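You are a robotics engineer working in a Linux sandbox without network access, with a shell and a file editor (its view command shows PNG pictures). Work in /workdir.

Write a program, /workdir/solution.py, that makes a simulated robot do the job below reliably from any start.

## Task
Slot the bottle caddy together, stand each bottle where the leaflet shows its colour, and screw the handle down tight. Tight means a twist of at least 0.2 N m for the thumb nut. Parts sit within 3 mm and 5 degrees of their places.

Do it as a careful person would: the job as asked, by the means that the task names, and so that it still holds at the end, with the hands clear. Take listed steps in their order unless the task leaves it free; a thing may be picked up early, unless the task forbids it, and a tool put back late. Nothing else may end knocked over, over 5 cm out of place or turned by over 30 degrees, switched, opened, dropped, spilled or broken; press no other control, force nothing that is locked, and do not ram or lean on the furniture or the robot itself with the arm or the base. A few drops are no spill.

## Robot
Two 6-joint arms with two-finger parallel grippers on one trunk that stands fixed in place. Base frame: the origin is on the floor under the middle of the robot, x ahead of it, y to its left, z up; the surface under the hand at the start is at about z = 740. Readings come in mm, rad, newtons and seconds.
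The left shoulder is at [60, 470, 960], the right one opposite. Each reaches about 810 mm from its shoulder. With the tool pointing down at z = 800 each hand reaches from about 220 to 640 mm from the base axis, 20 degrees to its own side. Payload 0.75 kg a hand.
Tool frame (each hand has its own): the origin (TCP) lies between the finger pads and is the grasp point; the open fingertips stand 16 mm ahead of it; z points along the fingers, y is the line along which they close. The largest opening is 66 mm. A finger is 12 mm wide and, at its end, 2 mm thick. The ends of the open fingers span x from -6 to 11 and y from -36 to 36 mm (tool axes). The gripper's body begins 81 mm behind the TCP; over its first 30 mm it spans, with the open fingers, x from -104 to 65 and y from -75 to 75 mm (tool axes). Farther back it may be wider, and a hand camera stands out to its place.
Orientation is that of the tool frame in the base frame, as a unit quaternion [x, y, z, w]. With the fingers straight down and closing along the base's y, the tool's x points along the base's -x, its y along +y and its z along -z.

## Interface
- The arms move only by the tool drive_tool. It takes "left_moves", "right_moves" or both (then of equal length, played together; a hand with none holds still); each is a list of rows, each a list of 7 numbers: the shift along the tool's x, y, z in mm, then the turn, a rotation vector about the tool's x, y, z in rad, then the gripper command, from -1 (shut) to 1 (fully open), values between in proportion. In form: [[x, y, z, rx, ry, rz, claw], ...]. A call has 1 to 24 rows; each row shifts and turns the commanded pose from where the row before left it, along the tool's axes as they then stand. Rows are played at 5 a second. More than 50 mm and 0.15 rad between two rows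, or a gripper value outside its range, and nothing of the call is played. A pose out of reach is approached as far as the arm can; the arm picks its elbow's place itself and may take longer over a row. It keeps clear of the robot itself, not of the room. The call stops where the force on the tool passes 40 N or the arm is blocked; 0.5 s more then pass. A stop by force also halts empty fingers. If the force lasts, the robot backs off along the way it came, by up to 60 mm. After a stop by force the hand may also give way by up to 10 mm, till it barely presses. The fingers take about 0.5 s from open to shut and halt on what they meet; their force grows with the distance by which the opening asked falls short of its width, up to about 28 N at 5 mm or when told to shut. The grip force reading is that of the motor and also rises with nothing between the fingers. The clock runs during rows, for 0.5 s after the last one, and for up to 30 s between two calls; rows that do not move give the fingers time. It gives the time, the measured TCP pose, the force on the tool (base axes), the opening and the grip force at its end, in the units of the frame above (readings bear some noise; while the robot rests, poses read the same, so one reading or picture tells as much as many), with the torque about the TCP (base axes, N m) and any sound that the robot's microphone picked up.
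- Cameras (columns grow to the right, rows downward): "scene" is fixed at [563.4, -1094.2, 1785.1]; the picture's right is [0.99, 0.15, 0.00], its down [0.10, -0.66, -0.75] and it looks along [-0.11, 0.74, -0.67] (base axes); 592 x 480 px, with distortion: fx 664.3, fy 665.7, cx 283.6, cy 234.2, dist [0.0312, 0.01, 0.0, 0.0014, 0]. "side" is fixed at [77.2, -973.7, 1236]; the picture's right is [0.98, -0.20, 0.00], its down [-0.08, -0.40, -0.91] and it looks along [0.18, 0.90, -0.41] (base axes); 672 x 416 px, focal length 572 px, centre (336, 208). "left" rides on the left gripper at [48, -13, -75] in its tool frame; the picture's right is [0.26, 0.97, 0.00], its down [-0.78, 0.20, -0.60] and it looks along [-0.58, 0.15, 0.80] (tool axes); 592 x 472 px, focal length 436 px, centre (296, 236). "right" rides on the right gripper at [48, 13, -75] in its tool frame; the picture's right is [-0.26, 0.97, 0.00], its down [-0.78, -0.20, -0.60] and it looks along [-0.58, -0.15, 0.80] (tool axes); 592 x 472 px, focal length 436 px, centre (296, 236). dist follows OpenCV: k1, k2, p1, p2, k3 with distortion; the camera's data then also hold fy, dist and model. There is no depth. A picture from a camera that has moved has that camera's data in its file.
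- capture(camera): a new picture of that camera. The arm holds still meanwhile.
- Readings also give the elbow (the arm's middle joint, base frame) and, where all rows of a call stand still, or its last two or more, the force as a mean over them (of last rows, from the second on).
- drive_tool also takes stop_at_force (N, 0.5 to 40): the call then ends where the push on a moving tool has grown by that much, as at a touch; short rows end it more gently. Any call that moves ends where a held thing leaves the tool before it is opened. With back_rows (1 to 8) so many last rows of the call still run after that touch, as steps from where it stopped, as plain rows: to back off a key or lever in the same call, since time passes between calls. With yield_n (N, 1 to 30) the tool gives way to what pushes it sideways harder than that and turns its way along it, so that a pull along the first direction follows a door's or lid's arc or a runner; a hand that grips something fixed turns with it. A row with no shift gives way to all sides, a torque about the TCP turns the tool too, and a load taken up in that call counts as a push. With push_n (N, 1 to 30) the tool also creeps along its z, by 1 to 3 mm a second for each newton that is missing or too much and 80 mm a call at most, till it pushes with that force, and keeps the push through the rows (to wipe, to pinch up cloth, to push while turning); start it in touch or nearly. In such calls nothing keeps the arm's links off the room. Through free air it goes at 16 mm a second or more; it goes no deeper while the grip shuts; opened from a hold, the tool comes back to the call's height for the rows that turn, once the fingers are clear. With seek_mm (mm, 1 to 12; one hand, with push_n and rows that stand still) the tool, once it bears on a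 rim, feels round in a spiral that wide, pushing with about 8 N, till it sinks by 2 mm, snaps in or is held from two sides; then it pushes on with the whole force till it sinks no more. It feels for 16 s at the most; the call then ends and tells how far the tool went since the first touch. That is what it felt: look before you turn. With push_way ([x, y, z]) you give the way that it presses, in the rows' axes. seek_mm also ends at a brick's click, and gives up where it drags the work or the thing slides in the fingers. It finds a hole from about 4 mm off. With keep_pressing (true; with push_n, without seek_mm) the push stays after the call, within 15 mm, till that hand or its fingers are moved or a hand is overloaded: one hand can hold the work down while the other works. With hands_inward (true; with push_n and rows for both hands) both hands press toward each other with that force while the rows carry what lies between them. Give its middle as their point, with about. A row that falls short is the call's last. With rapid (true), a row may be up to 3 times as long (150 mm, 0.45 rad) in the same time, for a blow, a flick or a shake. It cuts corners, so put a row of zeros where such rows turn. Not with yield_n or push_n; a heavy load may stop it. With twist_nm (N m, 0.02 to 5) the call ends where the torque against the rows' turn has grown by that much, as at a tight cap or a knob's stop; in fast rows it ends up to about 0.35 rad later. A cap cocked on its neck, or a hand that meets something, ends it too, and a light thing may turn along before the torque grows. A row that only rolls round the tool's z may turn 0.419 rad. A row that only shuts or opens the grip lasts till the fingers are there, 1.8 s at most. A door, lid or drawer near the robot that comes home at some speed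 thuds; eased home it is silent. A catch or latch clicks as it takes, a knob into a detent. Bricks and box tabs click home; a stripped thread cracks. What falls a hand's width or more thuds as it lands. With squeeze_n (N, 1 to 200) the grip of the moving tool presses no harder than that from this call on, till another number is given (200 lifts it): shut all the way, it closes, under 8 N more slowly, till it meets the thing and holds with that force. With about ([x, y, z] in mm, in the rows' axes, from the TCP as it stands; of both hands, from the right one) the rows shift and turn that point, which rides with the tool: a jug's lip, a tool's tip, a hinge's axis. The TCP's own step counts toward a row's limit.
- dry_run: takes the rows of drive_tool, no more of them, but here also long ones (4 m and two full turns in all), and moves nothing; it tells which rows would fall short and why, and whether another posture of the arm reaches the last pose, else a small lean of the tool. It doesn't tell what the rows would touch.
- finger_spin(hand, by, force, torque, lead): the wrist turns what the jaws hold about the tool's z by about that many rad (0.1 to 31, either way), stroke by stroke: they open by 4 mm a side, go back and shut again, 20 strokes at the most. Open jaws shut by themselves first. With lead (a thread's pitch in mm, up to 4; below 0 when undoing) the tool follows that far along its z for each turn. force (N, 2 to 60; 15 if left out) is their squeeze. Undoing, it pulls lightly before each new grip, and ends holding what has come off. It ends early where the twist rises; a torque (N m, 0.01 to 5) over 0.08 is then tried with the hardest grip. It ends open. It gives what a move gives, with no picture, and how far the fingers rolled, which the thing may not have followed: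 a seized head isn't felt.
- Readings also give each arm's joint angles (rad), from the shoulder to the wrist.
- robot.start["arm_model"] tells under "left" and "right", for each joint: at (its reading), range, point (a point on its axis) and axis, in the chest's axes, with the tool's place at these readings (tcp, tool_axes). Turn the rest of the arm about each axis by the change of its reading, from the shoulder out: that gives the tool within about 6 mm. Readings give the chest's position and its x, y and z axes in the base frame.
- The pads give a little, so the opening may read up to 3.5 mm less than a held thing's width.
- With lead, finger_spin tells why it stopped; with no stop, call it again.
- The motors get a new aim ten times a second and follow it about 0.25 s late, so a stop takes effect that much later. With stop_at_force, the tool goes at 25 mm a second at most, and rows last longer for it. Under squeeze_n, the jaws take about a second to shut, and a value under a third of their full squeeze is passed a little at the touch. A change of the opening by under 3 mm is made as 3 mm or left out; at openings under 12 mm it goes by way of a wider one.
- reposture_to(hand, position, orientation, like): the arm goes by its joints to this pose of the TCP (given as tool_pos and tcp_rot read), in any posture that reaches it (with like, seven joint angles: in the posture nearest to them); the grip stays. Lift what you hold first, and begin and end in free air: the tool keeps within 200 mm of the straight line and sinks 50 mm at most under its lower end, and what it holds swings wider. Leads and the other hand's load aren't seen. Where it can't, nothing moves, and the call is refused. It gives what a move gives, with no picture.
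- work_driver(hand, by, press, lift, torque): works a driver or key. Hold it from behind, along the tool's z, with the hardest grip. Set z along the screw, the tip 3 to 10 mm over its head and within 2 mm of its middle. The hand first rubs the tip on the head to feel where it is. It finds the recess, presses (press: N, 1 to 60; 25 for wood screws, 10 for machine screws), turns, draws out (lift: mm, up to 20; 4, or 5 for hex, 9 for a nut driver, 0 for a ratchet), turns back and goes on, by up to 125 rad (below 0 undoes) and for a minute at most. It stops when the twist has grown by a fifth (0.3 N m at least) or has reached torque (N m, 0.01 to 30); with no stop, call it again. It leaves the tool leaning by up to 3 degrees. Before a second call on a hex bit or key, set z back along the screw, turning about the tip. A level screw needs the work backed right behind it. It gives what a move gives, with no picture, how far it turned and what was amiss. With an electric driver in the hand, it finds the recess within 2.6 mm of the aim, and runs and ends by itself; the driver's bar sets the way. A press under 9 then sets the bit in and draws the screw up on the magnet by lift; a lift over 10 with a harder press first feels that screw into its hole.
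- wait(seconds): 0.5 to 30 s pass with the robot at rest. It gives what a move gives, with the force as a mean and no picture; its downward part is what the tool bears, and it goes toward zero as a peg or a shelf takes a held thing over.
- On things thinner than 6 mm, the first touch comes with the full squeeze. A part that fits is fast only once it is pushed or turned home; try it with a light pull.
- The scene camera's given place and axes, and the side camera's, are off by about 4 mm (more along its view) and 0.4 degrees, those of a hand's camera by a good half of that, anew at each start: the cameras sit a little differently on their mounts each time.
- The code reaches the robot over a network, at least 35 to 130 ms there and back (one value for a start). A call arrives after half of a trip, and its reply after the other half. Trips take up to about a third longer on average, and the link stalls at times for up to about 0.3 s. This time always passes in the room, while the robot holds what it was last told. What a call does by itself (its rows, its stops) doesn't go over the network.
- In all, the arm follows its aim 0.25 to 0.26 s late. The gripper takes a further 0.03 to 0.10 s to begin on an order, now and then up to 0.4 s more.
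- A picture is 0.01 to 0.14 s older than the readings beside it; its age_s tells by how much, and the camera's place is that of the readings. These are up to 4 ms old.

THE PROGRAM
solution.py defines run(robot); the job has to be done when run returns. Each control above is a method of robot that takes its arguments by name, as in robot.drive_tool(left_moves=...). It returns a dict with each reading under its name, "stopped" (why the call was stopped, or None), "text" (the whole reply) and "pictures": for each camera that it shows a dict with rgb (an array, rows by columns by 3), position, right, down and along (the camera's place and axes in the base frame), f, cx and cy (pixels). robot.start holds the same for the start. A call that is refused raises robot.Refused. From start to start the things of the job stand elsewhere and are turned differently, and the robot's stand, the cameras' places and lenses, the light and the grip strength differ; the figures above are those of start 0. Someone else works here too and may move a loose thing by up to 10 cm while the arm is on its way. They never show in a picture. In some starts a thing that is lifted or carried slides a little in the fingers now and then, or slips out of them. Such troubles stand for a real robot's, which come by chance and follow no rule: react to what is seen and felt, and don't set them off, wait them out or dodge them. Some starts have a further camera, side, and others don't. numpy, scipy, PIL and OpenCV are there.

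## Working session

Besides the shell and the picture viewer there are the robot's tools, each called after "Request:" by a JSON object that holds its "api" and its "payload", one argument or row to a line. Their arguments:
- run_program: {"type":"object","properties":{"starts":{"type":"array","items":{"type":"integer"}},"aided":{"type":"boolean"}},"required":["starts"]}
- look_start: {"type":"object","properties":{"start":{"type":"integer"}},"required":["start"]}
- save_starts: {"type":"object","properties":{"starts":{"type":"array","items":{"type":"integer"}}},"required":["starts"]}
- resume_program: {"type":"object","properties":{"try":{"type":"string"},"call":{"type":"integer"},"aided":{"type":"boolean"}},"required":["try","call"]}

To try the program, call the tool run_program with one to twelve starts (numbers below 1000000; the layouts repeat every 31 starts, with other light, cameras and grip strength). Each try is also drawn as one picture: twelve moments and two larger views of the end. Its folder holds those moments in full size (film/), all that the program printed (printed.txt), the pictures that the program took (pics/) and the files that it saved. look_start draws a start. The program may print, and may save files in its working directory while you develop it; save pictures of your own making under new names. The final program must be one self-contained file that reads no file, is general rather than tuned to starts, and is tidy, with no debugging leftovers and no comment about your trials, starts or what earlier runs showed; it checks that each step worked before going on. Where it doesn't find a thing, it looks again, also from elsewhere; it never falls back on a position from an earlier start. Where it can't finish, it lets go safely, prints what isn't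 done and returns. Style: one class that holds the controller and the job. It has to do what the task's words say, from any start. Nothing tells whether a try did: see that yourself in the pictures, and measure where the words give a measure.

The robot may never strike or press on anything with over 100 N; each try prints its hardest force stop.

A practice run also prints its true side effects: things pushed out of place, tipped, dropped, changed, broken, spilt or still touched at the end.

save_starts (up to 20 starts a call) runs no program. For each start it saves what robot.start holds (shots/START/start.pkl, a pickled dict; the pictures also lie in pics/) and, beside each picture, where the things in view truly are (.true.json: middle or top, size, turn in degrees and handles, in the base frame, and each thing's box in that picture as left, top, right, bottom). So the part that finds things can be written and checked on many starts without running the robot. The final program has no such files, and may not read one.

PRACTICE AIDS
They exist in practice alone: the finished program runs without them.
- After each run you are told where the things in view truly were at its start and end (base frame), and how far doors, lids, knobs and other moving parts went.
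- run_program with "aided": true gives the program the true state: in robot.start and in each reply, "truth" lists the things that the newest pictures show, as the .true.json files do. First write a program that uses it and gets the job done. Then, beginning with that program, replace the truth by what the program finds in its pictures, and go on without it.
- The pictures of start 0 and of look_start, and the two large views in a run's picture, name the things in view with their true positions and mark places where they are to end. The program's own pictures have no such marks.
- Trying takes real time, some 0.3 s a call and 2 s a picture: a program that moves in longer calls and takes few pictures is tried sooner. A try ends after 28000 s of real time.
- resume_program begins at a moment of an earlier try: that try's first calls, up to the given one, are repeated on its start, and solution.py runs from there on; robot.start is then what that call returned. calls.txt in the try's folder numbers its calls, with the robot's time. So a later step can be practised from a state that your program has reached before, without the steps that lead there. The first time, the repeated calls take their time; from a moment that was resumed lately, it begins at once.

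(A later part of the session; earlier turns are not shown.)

View /workdir/view/scenes0.png

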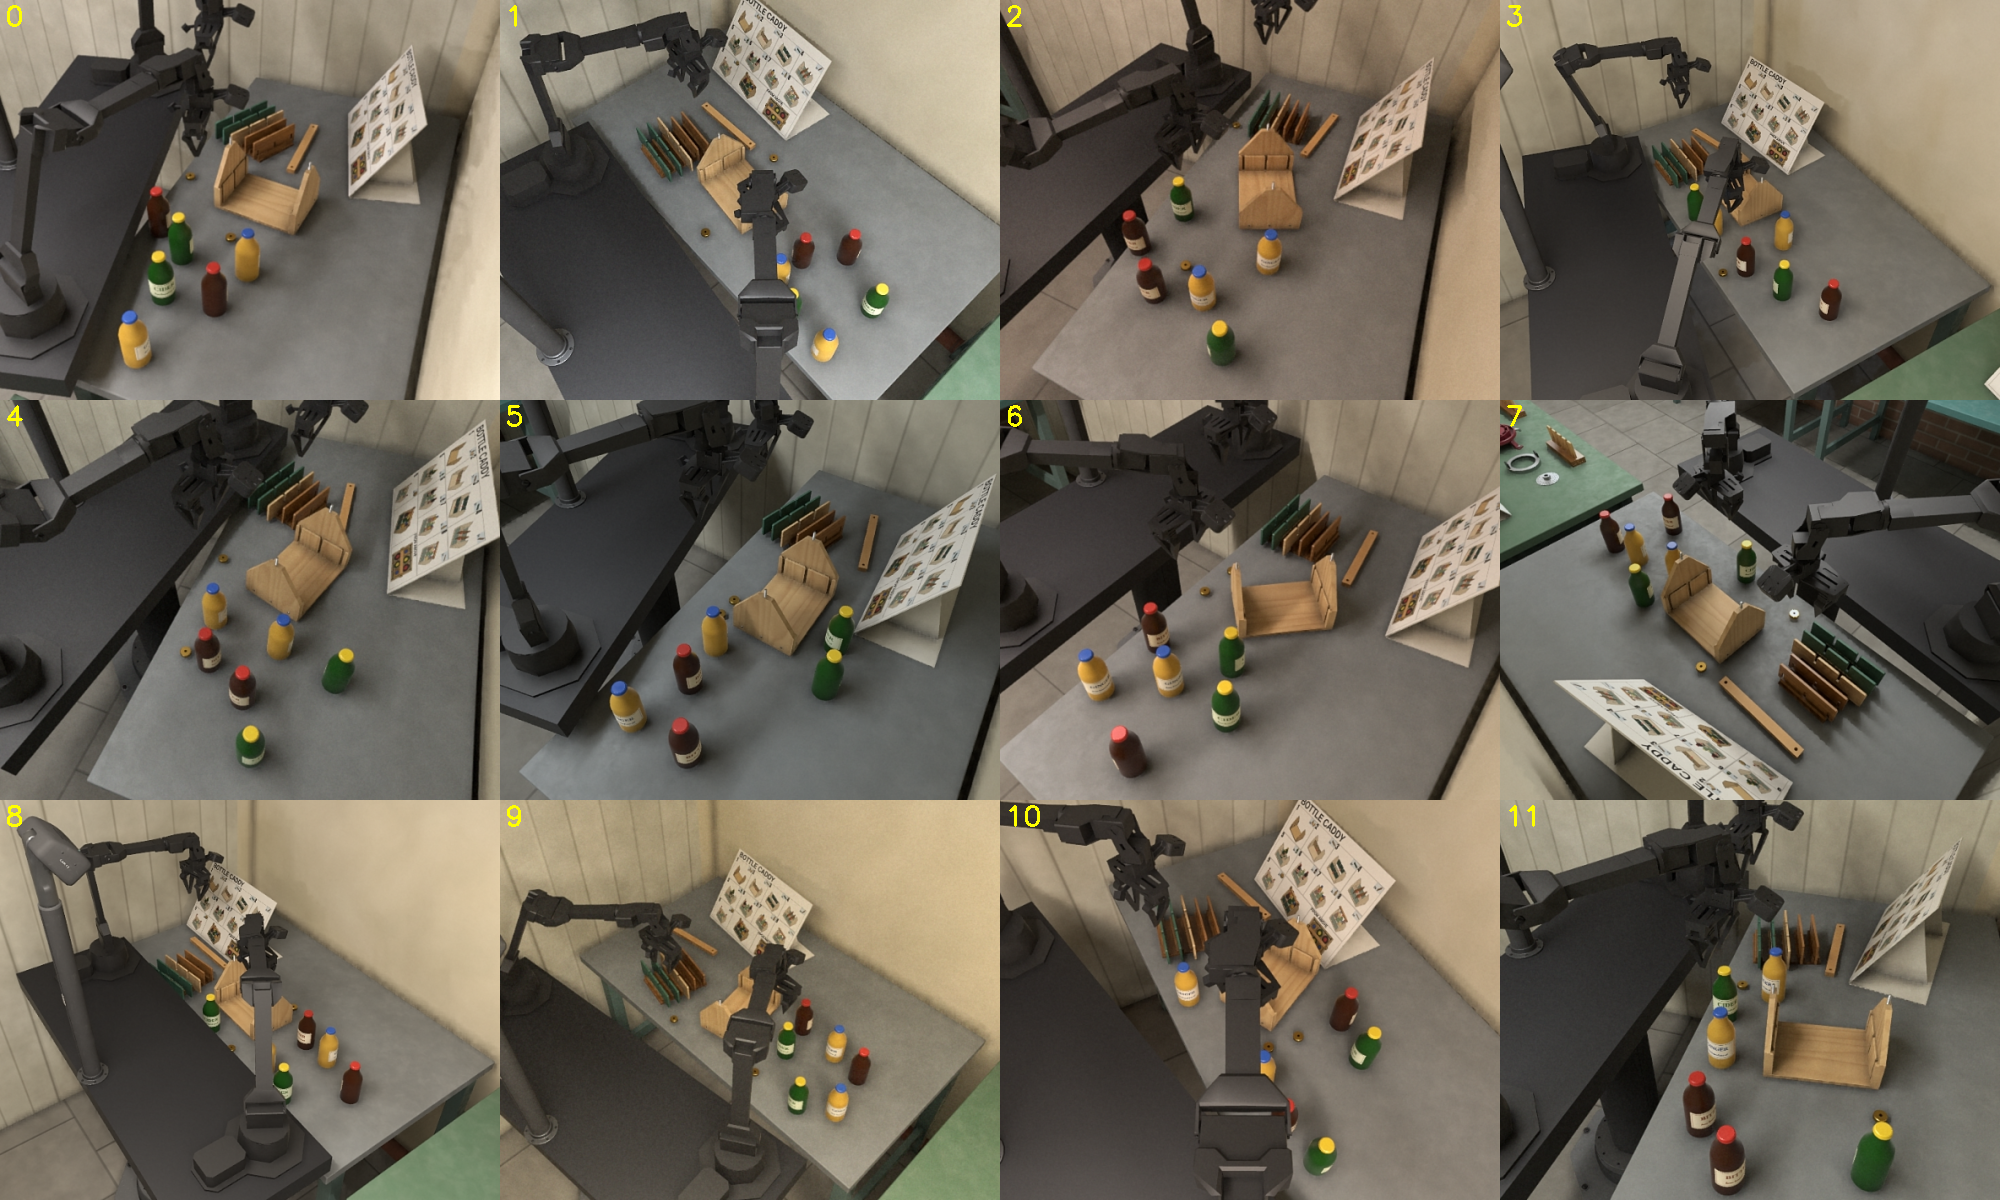

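View /workdir/view/scenes12.png

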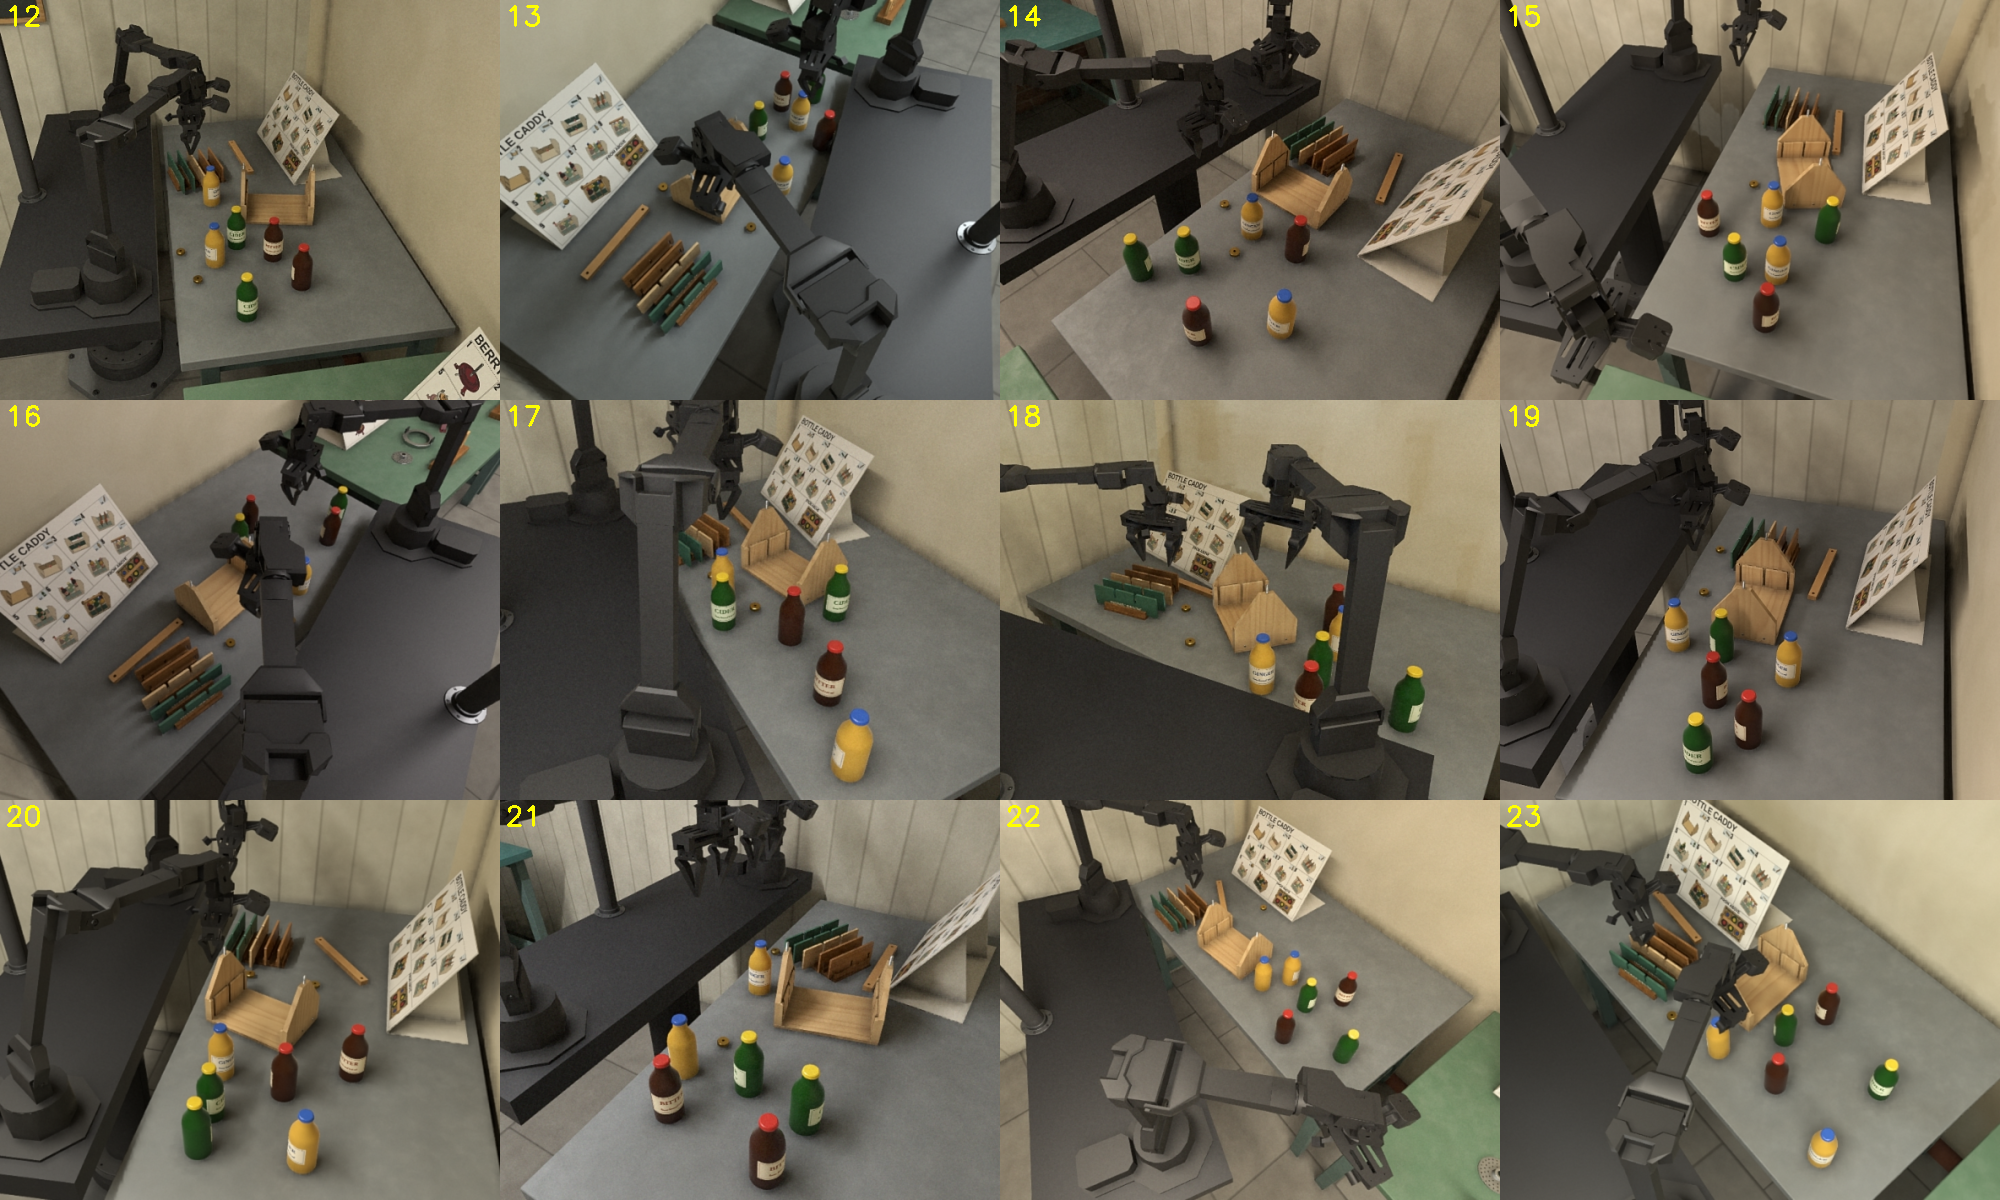

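View /workdir/view/scenes24.png

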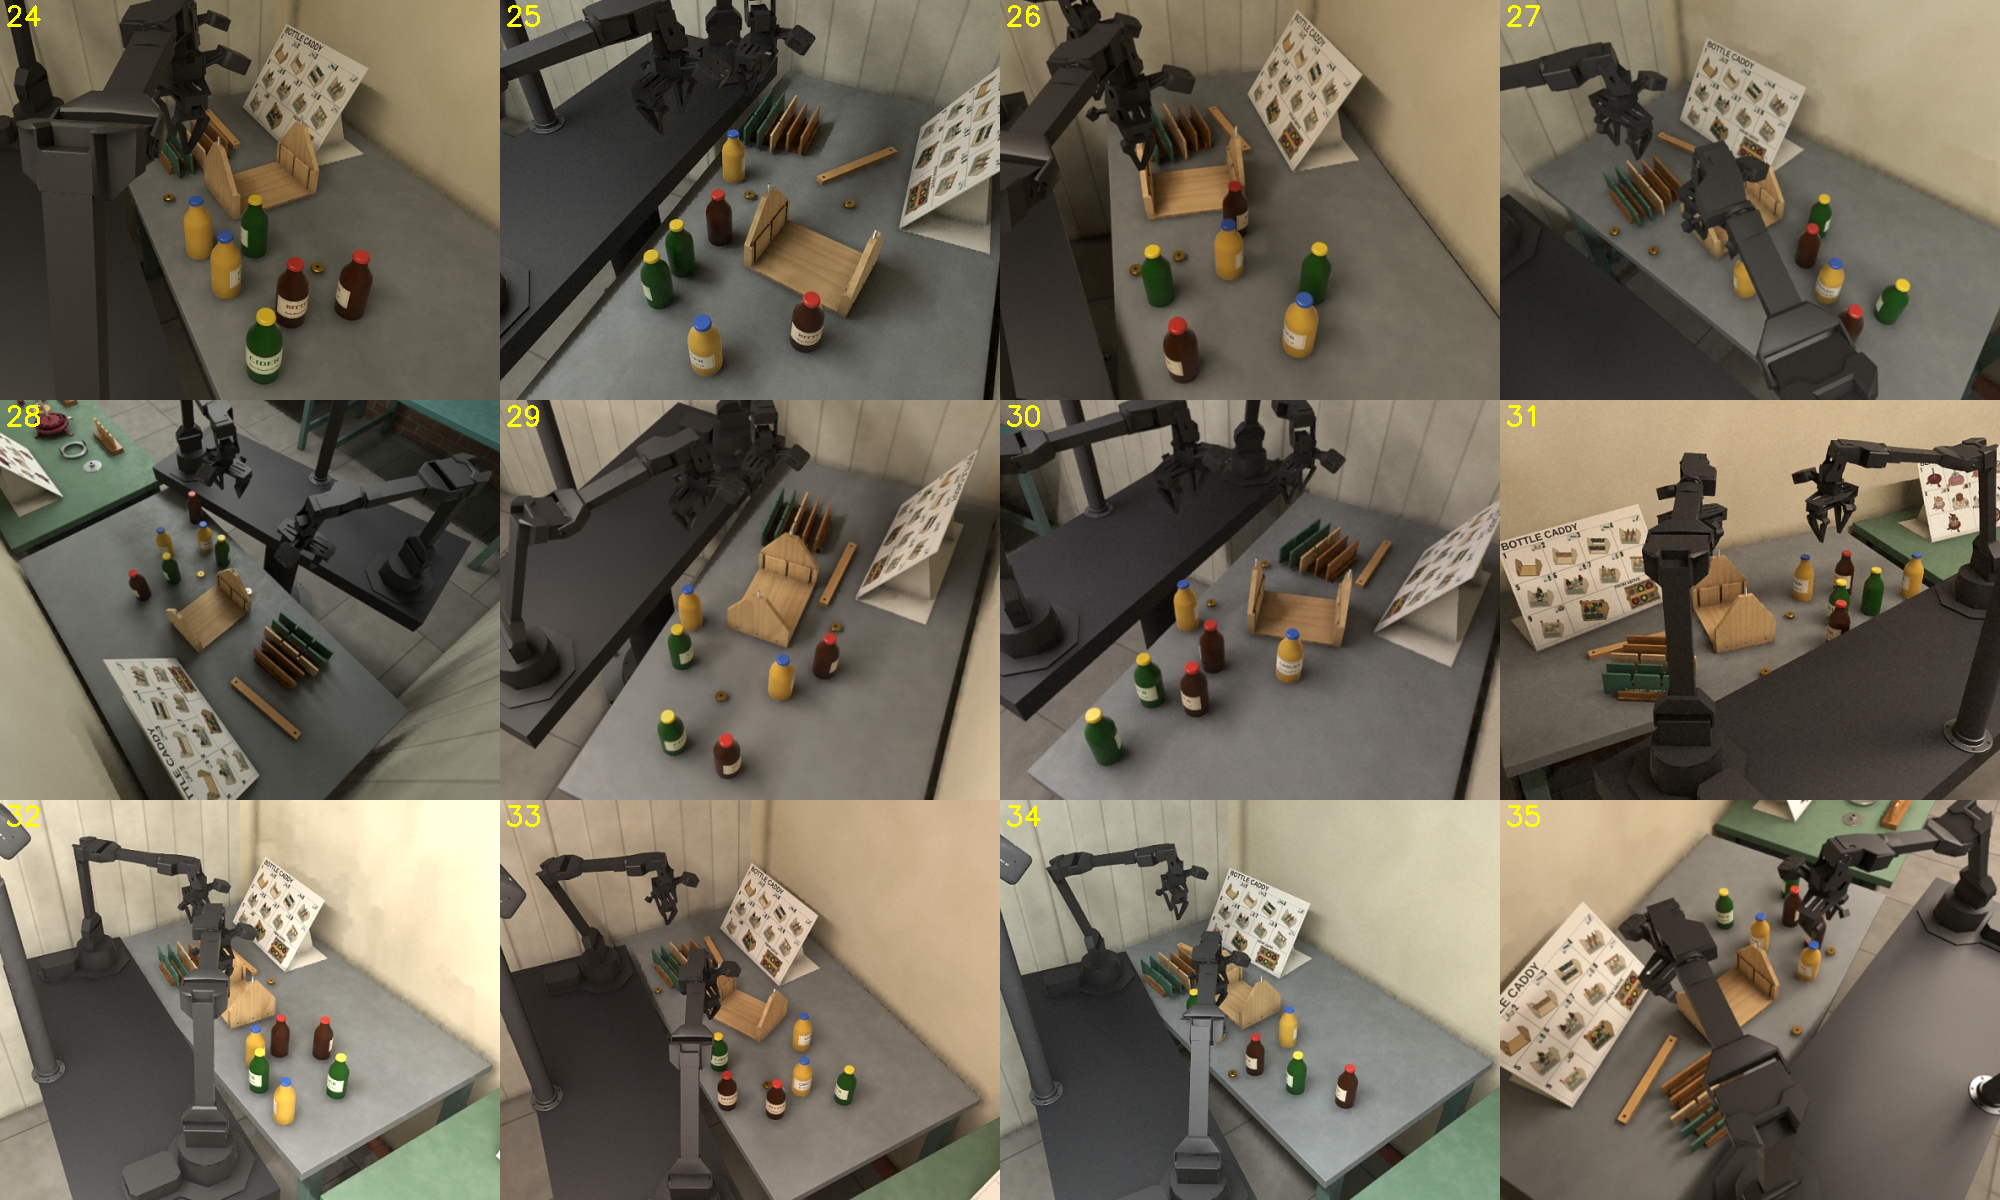

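```bash
cd /workdir && cat > solution.py <<'E'
import numpy as np
from scipy.spatial.transform import Rotation as Rot

def pose(r,h):
    return np.array(r[h+'_tool_pos']), Rot.from_quat(r[h+'_tcp_rot']).as_matrix()
def down(yaw, pitch=0):
    return Rot.from_euler('z',yaw,degrees=True).as_matrix()@Rot.from_euler('y',-pitch,degrees=True).as_matrix()@np.diag([-1.,1,-1])
def rows(p0,R0,p1,R1,claw):
    rv=Rot.from_matrix(R0.T@R1).as_rotvec()
    n=int(max(1,np.ceil(np.linalg.norm(p1-p0)/30),np.ceil(np.linalg.norm(rv)/0.14)))
    out=[];R=R0
    for i in range(n):
        out.append([*map(float,R.T@(p1-p0)/n),*map(float,rv/n),claw])
        R=R@Rot.from_rotvec(rv/n).as_matrix()
    return out
def run(robot):
    r=robot.start
    print([a for a in dir(robot) if not a.startswith('_')])
    p,R=pose(r,'left')
    def go(p1,R1,claw=1):
        nonlocal p,R
        p1=np.array(p1,float)
        r=robot.drive_tool(left_moves=rows(p,R,p1,R1,claw))
        p,R=p1,R1
        q,Q=pose(r,'left')
        print('CMD',p1,'err',q-p1,np.degrees(Rot.from_matrix(Q@R1.T).as_rotvec()).round(2),list(r['pictures']))
        print(r['text'])
        return r
    go([450,260,1080],down(0,0))
    go([560,260,1020],down(0,20))
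    go([600,330,1020],down(0,30))
    go([600,190,1020],down(0,30))
    go([640,330,960],down(0,30))
    go([640,190,960],down(0,30))
    go([640,260,960],down(0,30),-1)
    go([450,260,1080],down(0,0))
    go([450,260,1080],down(0,0))
    go([450,260,1080],down(0,0))
    r=robot.capture(camera='scene'); print(r.keys())
    r=robot.capture(camera='left'); print(r.keys())
    print(robot.dry_run(left_moves=[[-300,-300,200,0,0,0,1]]))
E
```

```text
(no output)
```

Request:
{"api": "run_program", "payload": {
  "starts": [0],
  "aided": true
}}

```text
start 0: the program ran to its end; ended at 15 s after 13 calls; force stops 0; side effects: none; picture: runs/003_start0/film.png
truly, at the start (base frame, mm): caddy frame middle [486.0, 37.0, 834.0], turned -19.0 degrees; side board middle [370.0, 377.0, 779.0], turned -132.0 degrees; side board middle [398.0, 351.0, 779.0], turned -132.0 degrees; middle board middle [426.0, 326.0, 779.0], turned -132.0 degrees; cross board middle [455.0, 300.0, 779.0], turned -132.0 degrees; cross board middle [483.0, 274.0, 779.0], turned -132.0 degrees; bitter stubby bottle middle [228.0, -113.0, 812.0], turned 144.0 degrees; bitter stubby bottle middle [408.0, -333.0, 812.0], turned 175.0 degrees; cider stubby bottle middle [286.0, -319.0, 812.0], turned 32.0 degrees; cider stubby bottle middle [302.0, -194.0, 812.0], turned 152.0 degrees; ginger stubby bottle middle [467.0, -221.0, 812.0], turned 164.0 degrees; ginger stubby bottle middle [271.0, -481.0, 812.0], turned 110.0 degrees; handle bar middle [570.0, 298.0, 747.0], turned -104.0 degrees; thumb nut middle [411.0, -115.0, 747.0], turned 161.0 degrees; thumb nut middle [259.0, 109.0, 747.0], turned 87.0 degrees; board stand middle [426.0, 326.0, 751.0], turned -132.0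 degrees
truly, at the end (base frame, mm): caddy frame middle [486.0, 37.0, 834.0], turned -19.0 degrees; side board middle [370.0, 377.0, 779.0], turned -132.0 degrees; side board middle [398.0, 351.0, 779.0], turned -132.0 degrees; middle board middle [426.0, 326.0, 779.0], turned -132.0 degrees; cross board middle [455.0, 300.0, 779.0], turned -132.0 degrees; cross board middle [483.0, 274.0, 779.0], turned -132.0 degrees; bitter stubby bottle middle [228.0, -113.0, 812.0], turned 144.0 degrees; bitter stubby bottle middle [408.0, -333.0, 812.0], turned 175.0 degrees; cider stubby bottle middle [286.0, -319.0, 812.0], turned 32.0 degrees; cider stubby bottle middle [302.0, -194.0, 812.0], turned 152.0 degrees; ginger stubby bottle middle [467.0, -221.0, 812.0], turned 164.0 degrees; ginger stubby bottle middle [271.0, -481.0, 812.0], turned 110.0 degrees; handle bar middle [570.0, 298.0, 747.0], turned -104.0 degrees; thumb nut middle [411.0, -115.0, 747.0], turned 161.0 degrees; thumb nut middle [259.0, 109.0, 747.0], turned 87.0 degrees; board stand middle [426.0, 326.0, 751.0], turned -132.0 degrees
eft hand would fall short': 'row 1 (row 1: the arm is stretched; short by 360.0 mm and 0.0 rad; no clear posture reaches the last pose from here)', 'truth': [{'name': 'caddy frame', 'centre': [486.0, 37.0, 834.0], 'size': [234.0, 164.0, 188.0], 'yaw': -19.0, 'tilt': 0, 'foot_top_z': [740.0, 928.0]}, {'name': 'side board', 'centre': [370.0, 377.0, 779.0], 'size': [209.0, 6.0, 62.0], 'yaw': -132.0, 'tilt': 0, 'foot_top_z': [748.0, 810.0]}, {'name': 'side board', 'centre': [398.0, 351.0, 779.0], 'size': [209.0, 6.0, 62.0], 'yaw': -132.0, 'tilt': 0, 'foot_top_z': [748.0, 810.0]}, {'name': 'middle board', 'centre': [426.0, 326.0, 779.0], 'size': [209.0, 6.0, 62.0], 'yaw':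 -132.0, 'tilt': 0, 'foot_top_z': [748.0, 810.0]}, {'name': 'cross board', 'centre': [455.0, 300.0, 779.0], 'size': [164.0, 6.0, 62.0], 'yaw': -132.0, 'tilt': 0, 'foot_top_z': [748.0, 810.0]}, {'name': 'cross board', 'centre': [483.0, 274.0, 779.0], 'size': [164.0, 6.0, 62.0], 'yaw': -132.0, 'tilt': 0, 'foot_top_z': [748.0, 810.0]}, {'name': 'bitter stubby bottle', 'centre': [228.0, -113.0, 812.0], 'size': [57.0, 56.0, 145.0], 'yaw': 144.0, 'tilt': 0, 'foot_top_z': [740.0, 885.0]}, {'name': 'bitter stubby bottle', 'centre': [408.0, -333.0, 812.0], 'size': [57.0, 56.0, 145.0], 'yaw': 175.0, 'tilt': 0, 'foot_top_z': [740.0, 885.0]}, {'name': 'cider stubby bottle', 'centre': [286.0, -319.0, 812.0], 'size': [57.0, 56.0, 145.0], 'yaw': 32.0, 'tilt': 0, 'foot_top_z': [740.0, 885.0]}, {'name': 'cider stubby bottle', 'centre': [302.0, -194.0, 812.0], 'size': [57.0, 56.0, 145.0], 'yaw': 152.0, 'tilt': 0, 'foot_top_z': [740.0, 885.0]}, {'name': 'ginger stubby bottle', 'centre': [467.0, -221.0, 812.0], 'size': [57.0, 56.0, 145.0], 'yaw': 164.0, 'tilt': 0, 'foot_top_z': [740.0, 885.0]}, {'name': 'ginger stubby bottle', 'centre': [271.0, -481.0, 812.0], 'size': [57.0, 56.0, 145.0], 'yaw': 110.0, 'tilt': 0, 'foot_top_z': [740.0, 885.0]}, {'name': 'handle bar', 'centre': [570.0, 298.0, 747.0], 'size': [248.0, 24.0, 15.0], 'yaw': -104.0, 'tilt': 0, 'foot_top_z': [740.0, 755.0]}, {'name': 'thumb nut', 'centre': [411.0, -115.0, 747.0], 'size': [26.0, 26.0, 14.0], 'yaw': 161.0, 'tilt': 0, 'foot_top_z': [740.0, 754.0]}, {'name': 'thumb nut', 'centre': [259.0, 109.0, 747.0], 'size': [26.0, 26.0, 14.0], 'yaw': 87.0, 'tilt': 0, 'foot_top_z': [740.0, 754.0]}, {'name': 'board stand', 'centre': [426.0, 326.0, 751.0], 'size': [140.0, 184.0, 22.0], 'yaw': -132.0, 'tilt': 0, 'foot_top_z': [740.0, 762.0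]}], 'pictures': {}}
```

```bash
cd /workdir; ls -R runs/003_start0 | head -70; cat runs/003_start0/calls.txt | cut -c1-250; cut -c1-300 runs/003_start0/printed.txt | grep -v '^right' | head -150
```

```text
runs/003_start0:
calls.txt
film
film.png
pics
printed.txt
solution.py

runs/003_start0/film:
00_0s.png
01_0s.png
02_6s.png
03_6s.png
04_6s.png
05_13s.png
06_13s.png
07_14s.png
08_14s.png
09_14s.png
10_15s.png
11_15s.png

runs/003_start0/pics:
000_left.json
000_left.png
000_right.json
000_right.png
000_scene.json
000_scene.png
000_side.json
000_side.png
013_scene.json
013_scene.png
014_left.json
014_left.png
1 1.8 s drive_tool
2 3.4 s drive_tool
3 4.5 s drive_tool
4 6.1 s drive_tool
5 7.8 s drive_tool
6 9.5 s drive_tool
7 10.7 s drive_tool
8 12.8 s drive_tool
9 13.6 s drive_tool
10 14.4 s drive_tool
11 14.4 s capture
12 14.5 s capture
13 14.5 s dry_run
['Refused', 'start']
CMD [ 450.  260. 1080.] err [-1.8  1.8  0.9] [-0.11  0.11  0.34] []
t: 1.8
left_tool_pos: [448.2, 261.8, 1080.9]
left_tcp_rot: [-0.003, 1.0, -0.001, -0.001]
left_contact_force: [-3.2, 1.6, -2.7]
left_moment: [-0.03, -0.06, 0.04]
left_width: 66.1
left_grip_force: 0.1
left_joint angles: [0.492, 0.298, 0.0, 1.101, 0.002, 1.744, 0.497]
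left_elbow: [187.9, 401.0, 1229.1]
left joints allow a turn about the tool's z of: [3.491, -2.443]
chest position: [-0.0, 0.2, 960.2]
chest axes: [[1.0, 0.0, 0.0], [0.0, 1.0, 0.0], [0.0, 0.0, 1.0]]
CMD [ 560.  260. 1020.] err [-2.4 -2.5  4.4] [-0.52  0.42 -0.33] []
t: 3.4
left_tool_pos: [557.6, 257.5, 1024.4]
left_tcp_rot: [0.002, 0.985, -0.005, 0.17]
left_contact_force: [-0.9, 0.3, 1.7]
left_moment: [0.0, 0.09, 0.02]
left_width: 66.1
left_grip_force: 0.1
left_joint angles: [0.454, 0.431, 0.0, 1.124, -0.143, 1.276, 0.471]
left_elbow: [221.1, 391.0, 1208.0]
left joints allow a turn about the tool's z of: [3.491, -2.443]
chest position: [-0.0, 0.2, 960.2]
chest axes: [[1.0, 0.0, 0.0], [0.0, 1.0, 0.0], [0.0, 0.0, 1.0]]
CMD [ 600.  330. 1020.] err [  0.6  -1.7 -11.5] [-0.09  1.62  0.33] []
t: 4.5
left_tool_pos: [600.6, 328.3, 1008.5]
left_tcp_rot: [-0.003, 0.969, 0.0, 0.245]
left_contact_force: [5.0, -1.8, 0.9]
left_moment: [-0.01, 0.04, 0.03]
left_width: 66.1
left_grip_force: 0.1
left_joint angles: [0.309, 0.391, 0.0, 1.283, -0.173, 1.0, 0.372]
left_elbow: [220.9, 419.0, 1215.0]
left joints allow a turn about the tool's z of: [3.316, -2.618]
chest position: [-0.0, 0.2, 960.2]
chest axes: [[1.0, 0.0, 0.0], [0.0, 1.0, 0.0], [0.0, 0.0, 1.0]]
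CMD [ 600.  190. 1020.] err [-3.9 -0.8 -0.4] [-0.02  0.45 -0.36] []
t: 6.1
left_tool_pos: [596.1, 189.2, 1019.6]
left_tcp_rot: [0.003, 0.967, -0.001, 0.255]
left_contact_force: [-4.3, 2.9, -1.5]
left_moment: [-0.02, -0.06, -0.04]
left_width: 66.1
left_grip_force: 0.0
left_joint angles: [0.569, 0.609, 0.0, 0.89, -0.284, 1.211, 0.606]
left_elbow: [246.1, 351.0, 1172.2]
left joints allow a turn about the tool's z of: [3.665, -2.443]
chest position: [-0.0, 0.2, 960.2]
chest axes: [[1.0, 0.0, 0.0], [0.0, 1.0, 0.0], [0.0, 0.0, 1.0]]
CMD [640. 330. 960.] err [  0.3  -0.1 -13.7] [0.27 1.51 0.31] []
t: 7.8
left_tool_pos: [640.3, 329.9, 946.3]
left_tcp_rot: [-0.002, 0.969, 0.003, 0.246]
left_contact_force: [5.9, -1.9, -1.4]
left_moment: [0.01, 0.03, 0.05]
left_width: 66.1
left_grip_force: 0.0
left_joint angles: [0.283, 0.567, 0.0, 1.203, -0.178, 0.902, 0.363]
left_elbow: [263.1, 411.1, 1181.0]
left joints allow a turn about the tool's z of: [3.316, -2.618]
chest position: [-0.0, 0.2, 960.2]
chest axes: [[1.0, 0.0, 0.0], [0.0, 1.0, 0.0], [0.0, 0.0, 1.0]]
CMD [640. 190. 960.] err [-3.  -2.7 -0.7] [-0.13  0.57 -0.39] []
t: 9.5
left_tool_pos: [637.0, 187.3, 959.3]
left_tcp_rot: [0.003, 0.967, -0.002, 0.254]
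left_contact_force: [-5.9, 2.8, -1.2]
left_moment: [-0.04, -0.04, 0.0]
left_width: 66.1
left_grip_force: 0.1
left_joint angles: [0.532, 0.796, 0.0, 0.756, -0.272, 1.152, 0.583]
left_elbow: [281.0, 340.0, 1128.1]
left joints allow a turn about the tool's z of: [3.491, -2.443]
chest position: [-0.0, 0.2, 960.2]
chest axes: [[1.0, 0.0, 0.0], [0.0, 1.0, 0.0], [0.0, 0.0, 1.0]]
CMD [640. 260. 960.] err [  0.3   0.  -15.1] [0.32 1.62 0.56] []
t: 10.7
left_tool_pos: [640.3, 260.0, 944.9]
left_tcp_rot: [-0.004, 0.969, 0.004, 0.245]
left_contact_force: [5.3, -2.7, -0.1]
left_moment: [0.04, 0.06, 0.02]
left_width: 0.0
left_grip_force: 22.6
left_joint angles: [0.412, 0.665, 0.0, 1.037, -0.239, 0.998, 0.504]
left_elbow: [272.0, 377.0, 1159.8]
left joints allow a turn about the tool's z of: [3.491, -2.443]
chest position: [-0.0, 0.2, 960.2]
chest axes: [[1.0, 0.0, 0.0], [0.0, 1.0, 0.0], [0.0, 0.0, 1.0]]
CMD [ 450.  260. 1080.] err [  3.9   0.3 -11. ] [ 0.46  1.15 -0.34] []
t: 12.8
left_tool_pos: [453.9, 260.3, 1069.0]
left_tcp_rot: [0.003, 1.0, 0.004, -0.01]
left_contact_force: [1.6, 0.1, -0.9]
left_moment: [-0.01, -0.05, 0.0]
left_width: 65.9
left_grip_force: 0.1
left_joint angles: [0.489, 0.333, 0.0, 1.089, 0.003, 1.744, 0.483]
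left_elbow: [196.1, 398.0, 1224.0]
left joints allow a turn about the tool's z of: [3.491, -2.443]
chest position: [-0.0, 0.2, 960.2]
chest axes: [[1.0, 0.0, 0.0], [0.0, 1.0, 0.0], [0.0, 0.0, 1.0]]
CMD [ 450.  260. 1080.] err [  3.4   0.3 -10.6] [ 0.34  1.26 -0.34] []
t: 13.6
left_tool_pos: [453.4, 260.3, 1069.4]
left_tcp_rot: [0.003, 1.0, 0.003, -0.011]
left_contact_force: [2.8, -1.6, -0.3]
left_mean force: [1.13, -0.66, -1.12]
left_moment: [0.02, -0.06, 0.01]
left_width: 65.9
left_grip_force: 0.2
left_joint angles: [0.489, 0.332, 0.0, 1.089, 0.003, 1.745, 0.483]
left_elbow: [196.1, 398.0, 1224.0]
left joints allow a turn about the tool's z of: [3.491, -2.443]
chest position: [-0.0, 0.2, 960.2]
chest axes: [[1.0, 0.0, 0.0], [0.0, 1.0, 0.0], [0.0, 0.0, 1.0]]
CMD [ 450.  260. 1080.] err [  3.4   0.3 -10.6] [ 0.34  1.26 -0.34] []
t: 14.4
left_tool_pos: [453.4, 260.3, 1069.4]
left_tcp_rot: [0.003, 1.0, 0.003, -0.011]
left_contact_force: [2.0, -1.0, -1.0]
left_mean force: [1.72, -0.93, -0.48]
left_moment: [0.02, -0.04, 0.01]
left_width: 65.9
left_grip_force: 0.1
left_joint angles: [0.489, 0.332, 0.0, 1.089, 0.003, 1.745, 0.483]
left_elbow: [196.1, 398.0, 1224.0]
left joints allow a turn about the tool's z of: [3.491, -2.443]
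chest position: [-0.0, 0.2, 960.2]
chest axes: [[1.0, 0.0, 0.0], [0.0, 1.0, 0.0], [0.0, 0.0, 1.0]]
dict_keys(['stopped', 'text', 'taken', 'truth', 'pictures'])
dict_keys(['stopped', 'text', 'taken', 'truth', 'pictures'])
{'stopped': None, 'text': 'left hand would fall short: row 1 (row 1: the arm is stretched; short by 360.0 mm and 0.0 rad; no clear posture reaches the last pose from here)', 'left hand would fall short': 'row 1 (row 1: the arm is stretched; short by 360.0 mm and 0.0 rad; no clear posture reaches the
```

```bash
cd /workdir && cat > solution.py <<'E'
import numpy as np, pickle
from scipy.spatial.transform import Rotation as Rot

def pose(r,h):
    return np.array(r[h+'_tool_pos']), Rot.from_quat(r[h+'_tcp_rot']).as_matrix()
def down(yaw, pitch=0):
    return Rot.from_euler('z',yaw,degrees=True).as_matrix()@Rot.from_euler('y',-pitch,degrees=True).as_matrix()@np.diag([-1.,1,-1])
def rows(p0,R0,p1,R1,claw):
    rv=Rot.from_matrix(R0.T@R1).as_rotvec()
    n=int(max(1,np.ceil(np.linalg.norm(p1-p0)/30),np.ceil(np.linalg.norm(rv)/0.14)))
    out=[];R=R0
    for i in range(n):
        out.append([*map(float,R.T@(p1-p0)/n),*map(float,rv/n),claw])
        R=R@Rot.from_rotvec(rv/n).as_matrix()
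    return out
def run(robot):
    r=robot.start
    C={h:pose(r,h) for h in ('left','right')}
    log=[]
    def go(h,p1,R1,claw=1,cap=True):
        p,R=C[h]
        p1=np.array(p1,float)
        r=robot.drive_tool(**{h+'_moves':rows(p,R,p1,R1,claw)})
        C[h]=p1,R1
        q,Q=pose(r,h)
        print('CMD',p1,'err',q-p1,np.degrees(Rot.from_matrix(Q@R1.T).as_rotvec()).round(2),r['stopped'])
        if cap:
            c=robot.capture(camera=h)
            log.append((h,r,c['pictures'][h]))
        return r
    go('right',[330,-330,1080],down(0,0))
    go('left',[450,260,1080],down(0,0))
    go('left',[560,260,1020],down(0,20))
    go('left',[620,330,1020],down(0,30))
    go('left',[620,190,1020],down(0,30))
    go('left',[660,330,940],down(0,30))
    go('left',[660,190,940],down(0,30))
    go('left',[680,190,880],down(0,30))
    go('left',[640,260,1000],down(0,30),-1)
    go('left',[450,260,1080],down(0,0))
    # stand
    go('left',[400,350,950],down(-42,0))
    go('left',[400,350,880],down(-42,0))
    go('left',[350,395,860],down(-42,15))
    go('left',[430,325,880],down(-42,15))
    go('left',[430,325,880],down(-132,0))
    go('left',[430,325,900],down(48,0))
    go('left',[560,300,860],down(-14,0))
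    go('left',[570,300,900],down(-104,0))
    go('left',[450,260,1080],down(0,0))
    # caddy
    go('left',[486,37,1020],down(-19,0))
    go('left',[486,37,900],down(-19,0))
    go('left',[510,29,860],down(-19,0))
    go('left',[486,37,1000],down(-19,0),cap=False)
    go('left',[486,37,1000],down(-109,0))
    go('left',[486,37,1000],down(-19,0),cap=False)
    go('left',[593,0,970],down(-19,0))
    go('left',[400,250,1080],down(0,0))
    go('right',[411,-115,1000],down(0,0))
    go('right',[411,-115,800],down(90,0))
    go('right',[411,-115,1000],down(0,0),cap=False)
    go('right',[408,-333,950],down(0,0))
    pickle.dump(log,open('log.pkl','wb'))
E
```

```text
(no output)
```

Request:
{"api": "run_program", "payload": {
  "starts": [0]
}}

```text
start 0: the program ran to its end; ended at 60 s after 59 calls; force stops 0; side effects: none; picture: runs/004_start0/film.png
truly, at the start (base frame, mm): caddy frame middle [486.0, 37.0, 834.0], turned -19.0 degrees; side board middle [370.0, 377.0, 779.0], turned -132.0 degrees; side board middle [398.0, 351.0, 779.0], turned -132.0 degrees; middle board middle [426.0, 326.0, 779.0], turned -132.0 degrees; cross board middle [455.0, 300.0, 779.0], turned -132.0 degrees; cross board middle [483.0, 274.0, 779.0], turned -132.0 degrees; bitter stubby bottle middle [228.0, -113.0, 812.0], turned 144.0 degrees; bitter stubby bottle middle [408.0, -333.0, 812.0], turned 175.0 degrees; cider stubby bottle middle [286.0, -319.0, 812.0], turned 32.0 degrees; cider stubby bottle middle [302.0, -194.0, 812.0], turned 152.0 degrees; ginger stubby bottle middle [467.0, -221.0, 812.0], turned 164.0 degrees; ginger stubby bottle middle [271.0, -481.0, 812.0], turned 110.0 degrees; handle bar middle [570.0, 298.0, 747.0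], turned -104.0 degrees; thumb nut middle [411.0, -115.0, 747.0], turned 161.0 degrees; thumb nut middle [259.0, 109.0, 747.0], turned 87.0 degrees; board stand middle [426.0, 326.0, 751.0], turned -132.0 degrees
truly, at the end (base frame, mm): caddy frame middle [486.0, 37.0, 834.0], turned -19.0 degrees; side board middle [370.0, 377.0, 779.0], turned -132.0 degrees; side board middle [398.0, 351.0, 779.0], turned -132.0 degrees; middle board middle [426.0, 326.0, 779.0], turned -132.0 degrees; cross board middle [455.0, 300.0, 779.0], turned -132.0 degrees; cross board middle [483.0, 274.0, 779.0], turned -132.0 degrees; bitter stubby bottle middle [228.0, -113.0, 812.0], turned 144.0 degrees; bitter stubby bottle middle [408.0, -333.0, 812.0], turned 175.0 degrees; cider stubby bottle middle [286.0, -319.0, 812.0], turned 32.0 degrees; cider stubby bottle middle [302.0, -194.0, 812.0], turned 152.0 degrees; ginger stubby bottle middle [467.0, -221.0, 812.0], turned 164.0 degrees; ginger stubby bottle middle [271.0, -481.0, 812.0], turned 110.0 degrees; handle bar middle [570.0, 298.0, 747.0], turned -104.0 degrees; thumb nut middle [411.0, -115.0, 747.0], turned 161.0 degrees; thumb nut middle [259.0, 109.0, 747.0], turned 87.0 degrees
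CMD [ 330. -330. 1080.] err [ 3.6  0.4 -1.6] [ 0.57  0.   -0.23] None
CMD [ 450.  260. 1080.] err [-1.6  0.4  1.7] [-0.11  0.    0.34] None
CMD [ 560.  260. 1020.] err [-1.8 -2.5  4.3] [-0.7   0.19 -0.01] None
CMD [ 620.  330. 1020.] err [-1.7  1.5  2.5] [-0.42  0.34  0.24] None
CMD [ 620.  190. 1020.] err [-2.4 -1.8 -1.7] [-0.05  0.57 -0.25] None
CMD [660. 330. 940.] err [  0.7  -0.5 -11. ] [0.1 1.4 0.5] None
CMD [660. 190. 940.] err [-2.2 -2.3 -2.5] [ 0.06  0.82 -0.22] None
CMD [680. 190. 880.] err [-1.2 -2.3 -0.7] [ 0.03  0.45 -0.11] None
CMD [ 640.  260. 1000.] err [  2.9  -1.8 -15.2] [0.19 1.4  0.17] None
CMD [ 450.  260. 1080.] err [ 5.3 -1.1 -6.9] [ 0.11  0.34 -0.23] None
CMD [400. 350. 950.] err [-0.9 -2.1 -3.8] [-0.22  0.7   0.16] None
CMD [400. 350. 880.] err [ 1.9 -2.   4.2] [-0.57 -0.52 -0.31] None
CMD [350. 395. 860.] err [ 1.2 -2.6 -1.6] [-0.39  0.47 -0.55] None
CMD [430. 325. 880.] err [-2.7  0.3  0.6] [-0.59  0.22  0.19] None
CMD [430. 325. 880.] err [-0.7 -0.3  0.9] [-0.61  0.23  0.67] None
CMD [430. 325. 900.] err [ -2.   -0.1 -16.9] [  0.75   0.33 115.79] None
CMD [560. 300. 860.] err [-132.1   24.5   23.1] [  1.03  -0.31 177.2 ] None
CMD [570. 300. 900.] err [-142.7   23.6  -16.6] [ -0.17   0.84 -93.25] None
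CMD [ 450.  260. 1080.] err [-54.3 182.2 -19. ] [ -0.64   1.03 -94.13] None
CMD [ 486.   37. 1020.] err [-312.9  384.9  -12.1] [  0.91  -0.8  -93.59] None
CMD [486.  37. 900.] err [-314.5  384.9   31.1] [  0.8   -0.66 -93.84] None
CMD [510.  29. 860.] err [-338.6  393.    70.9] [  0.8   -0.66 -93.84] None
CMD [ 486.   37. 1000.] err [-306.7  409.1   65. ] [  0.61  -0.23 -93.84] None
CMD [ 486.   37. 1000.] err [-307.1  407.8   66.2] [  0.52  -0.09 -78.57] None
CMD [ 486.   37. 1000.] err [-307.   407.5   66.4] [  0.49  -0.08 -79.44] None
CMD [593.   0. 970.] err [-430.3  334.9   66.4] [ 1.000e+00 -4.000e-02 -7.903e+01] None
CMD [ 400.  250. 1080.] err [-31.5 318.3  68.1] [  0.37   0.   -79.29] None
CMD [ 411. -115. 1000.] err [-1.6 -1.   1.8] [0.46 0.34 0.  ] None
CMD [ 411. -115.  800.] err [1.1 2.4 5.4] [ 0.4  -0.24 -0.4 ] None
CMD [ 411. -115. 1000.] err [ -1.6   0.6 -13.1] [-0.92  1.15  0.23] None
CMD [ 408. -333.  950.] err [-0.1  1.9 -4.4] [0.11 0.57 0.  ] None
```

```bash
cd /workdir && ls runs/004_start0 runs/004_start0/pics | head -100; cat > /tmp/c.py <<'E'
import pickle,cv2,numpy as np
L=pickle.load(open('runs/004_start0/log.pkl','rb'))
for i,(h,r,c) in enumerate(L): print(i,h,r[h+'_tool_pos'],r[h+'_joint angles'])
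print(L[15][1]['text'])
ims=[cv2.rotate(L[i][2]['rgb'][:,:,::-1],cv2.ROTATE_180) for i in (2,3,4,5,6,7)]
cv2.imwrite('view/a.png',np.vstack([np.hstack(ims[:3]),np.hstack(ims[3:])]))
ims=[cv2.rotate(L[i][2]['rgb'][:,:,::-1],cv2.ROTATE_180) for i in (8,10,11,12,13,14)]
cv2.imwrite('view/b.png',np.vstack([np.hstack(ims[:3]),np.hstack(ims[3:])]))
E
python3 /tmp/c.py
```

```text
runs/004_start0:
calls.txt
film
film.png
log.pkl
pics
printed.txt
solution.py

runs/004_start0/pics:
000_left.json
000_left.png
000_right.json
000_right.png
000_scene.json
000_scene.png
000_side.json
000_side.png
002_right.json
002_right.png
004_left.json
004_left.png
007_left.json
007_left.png
009_left.json
009_left.png
011_left.json
011_left.png
013_left.json
013_left.png
016_left.json
016_left.png
018_left.json
018_left.png
020_left.json
020_left.png
023_left.json
023_left.png
025_left.json
025_left.png
027_left.json
027_left.png
029_left.json
029_left.png
032_left.json
032_left.png
034_left.json
034_left.png
037_left.json
037_left.png
039_left.json
039_left.png
041_left.json
041_left.png
043_left.json
043_left.png
046_left.json
046_left.png
048_left.json
048_left.png
050_left.json
050_left.png
054_left.json
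054_left.png
057_left.json
057_left.png
060_left.json
060_left.png
062_right.json
062_right.png
065_right.json
065_right.png
069_right.json
069_right.png
0 right [333.6, -329.6, 1078.4] [0.468, -0.173, 0.0, 1.702, 0.01, 1.607, 0.471]
1 left [448.4, 260.4, 1081.7] [0.494, 0.302, 0.0, 1.093, 0.002, 1.747, 0.499]
2 left [558.2, 257.5, 1024.3] [0.454, 0.429, 0.0, 1.126, -0.145, 1.271, 0.475]
3 left [618.3, 331.5, 1022.5] [0.29, 0.435, 0.0, 1.173, -0.159, 1.042, 0.342]
4 left [617.6, 188.2, 1018.3] [0.548, 0.717, 0.0, 0.7, -0.265, 1.285, 0.562]
5 left [660.7, 329.5, 929.0] [0.272, 0.656, 0.0, 1.107, -0.171, 0.906, 0.353]
6 left [657.8, 187.7, 937.5] [0.513, 0.92, 0.0, 0.592, -0.258, 1.189, 0.552]
7 left [678.8, 187.7, 879.3] [0.496, 1.073, 0.0, 0.489, -0.26, 1.133, 0.552]
8 left [642.9, 258.2, 984.8] [0.412, 0.663, 0.0, 0.908, -0.218, 1.121, 0.464]
9 left [455.3, 258.9, 1073.1] [0.489, 0.33, 0.0, 1.079, 0.003, 1.74, 0.485]
10 left [399.1, 347.9, 946.2] [0.342, 0.079, 0.0, 1.862, 0.007, 1.211, -0.391]
11 left [401.9, 348.0, 884.2] [0.339, 0.166, 0.0, 1.977, 0.009, 0.988, -0.405]
12 left [351.2, 392.4, 858.4] [0.161, -0.049, 0.0, 2.4, 0.269, 0.593, -0.789]
13 left [427.3, 325.3, 880.6] [0.318, 0.148, 0.0, 2.044, 0.173, 0.717, -0.531]
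14 left [429.3, 324.7, 880.9] [0.37, 0.272, 0.0, 1.833, 0.012, 1.037, -1.929]
15 left [428.0, 324.9, 883.1] [0.374, 0.272, 0.0, 1.822, 0.003, 1.058, -3.054]
16 left [427.9, 324.5, 883.1] [0.377, 0.272, 0.0, 1.822, 0.0, 1.058, -3.058]
17 left [427.3, 323.6, 883.4] [0.38, 0.272, 0.0, 1.822, -0.003, 1.058, -3.061]
18 left [395.7, 442.2, 1061.0] [0.086, -0.063, 0.0, 1.642, -0.003, 1.58, -1.559]
19 left [173.1, 421.9, 1007.9] [0.415, -0.827, 0.0, 2.395, -0.007, 1.557, -1.552]
20 left [171.5, 421.9, 931.1] [0.417, -0.785, 0.0, 2.637, -0.007, 1.272, -1.552]
21 left [171.4, 422.0, 930.9] [0.417, -0.785, 0.0, 2.639, -0.007, 1.272, -1.552]
22 left [178.9, 444.8, 1066.2] [0.22, -0.803, 0.0, 2.19, -0.007, 1.749, -3.056]
23 left [162.7, 334.9, 1036.4] [0.941, -0.634, 0.0, 2.208, -0.017, 1.573, -0.77]
24 left [368.5, 568.3, 1148.1] [-0.305, -0.084, 0.0, 1.37, -0.003, 1.848, -1.693]
25 right [409.4, -116.0, 1001.8] [0.789, 0.504, 0.0, 1.038, 0.01, 1.597, 0.787]
26 right [412.1, -112.6, 805.4] [0.792, 0.698, 0.0, 1.382, 0.002, 1.054, -0.773]
27 right [407.9, -331.1, 945.6] [0.377, 0.122, 0.0, 1.808, 0.007, 1.222, 0.375]
t: 28.4
left_tool_pos: [428.0, 324.9, 883.1]
left_tcp_rot: [0.99, -0.141, -0.006, 0.0]
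left_contact_force: [-1.2, 0.1, -1.9]
left_moment: [-0.05, -0.05, 0.0]
left_width: 65.9
left_grip_force: 0.1
left_joint angles: [0.374, 0.272, 0.0, 1.822, 0.003, 1.058, -3.054]
left_elbow: [187.9, 419.8, 1233.1]
left hand out of reach, approached as far as the arm can: row 9 (row 9: joint 6 at its end (1 is at the shoulder); short by 1.0 mm and 0.105 rad)
right_tool_pos: [333.2, -329.5, 1078.1]
right_tcp_rot: [0.002, 1.0, 0.006, -0.001]
right_contact_force: [2.0, 1.5, 0.5]
right_moment: [-0.01, -0.08, 0.02]
right_width: 66.1
right_grip_force: 0.1
right_joint angles: [0.468, -0.173, 0.0, 1.703, 0.01, 1.609, 0.471]
right_elbow: [66.2, -467.1, 1265.9]
left joints allow a turn about the tool's z of: [0.0, -6.109]
chest position: [-0.0, 0.2, 960.2]
chest axes: [[1.0, 0.0, 0.0], [0.0, 1.0, 0.0], [0.0, 0.0, 1.0]]
```

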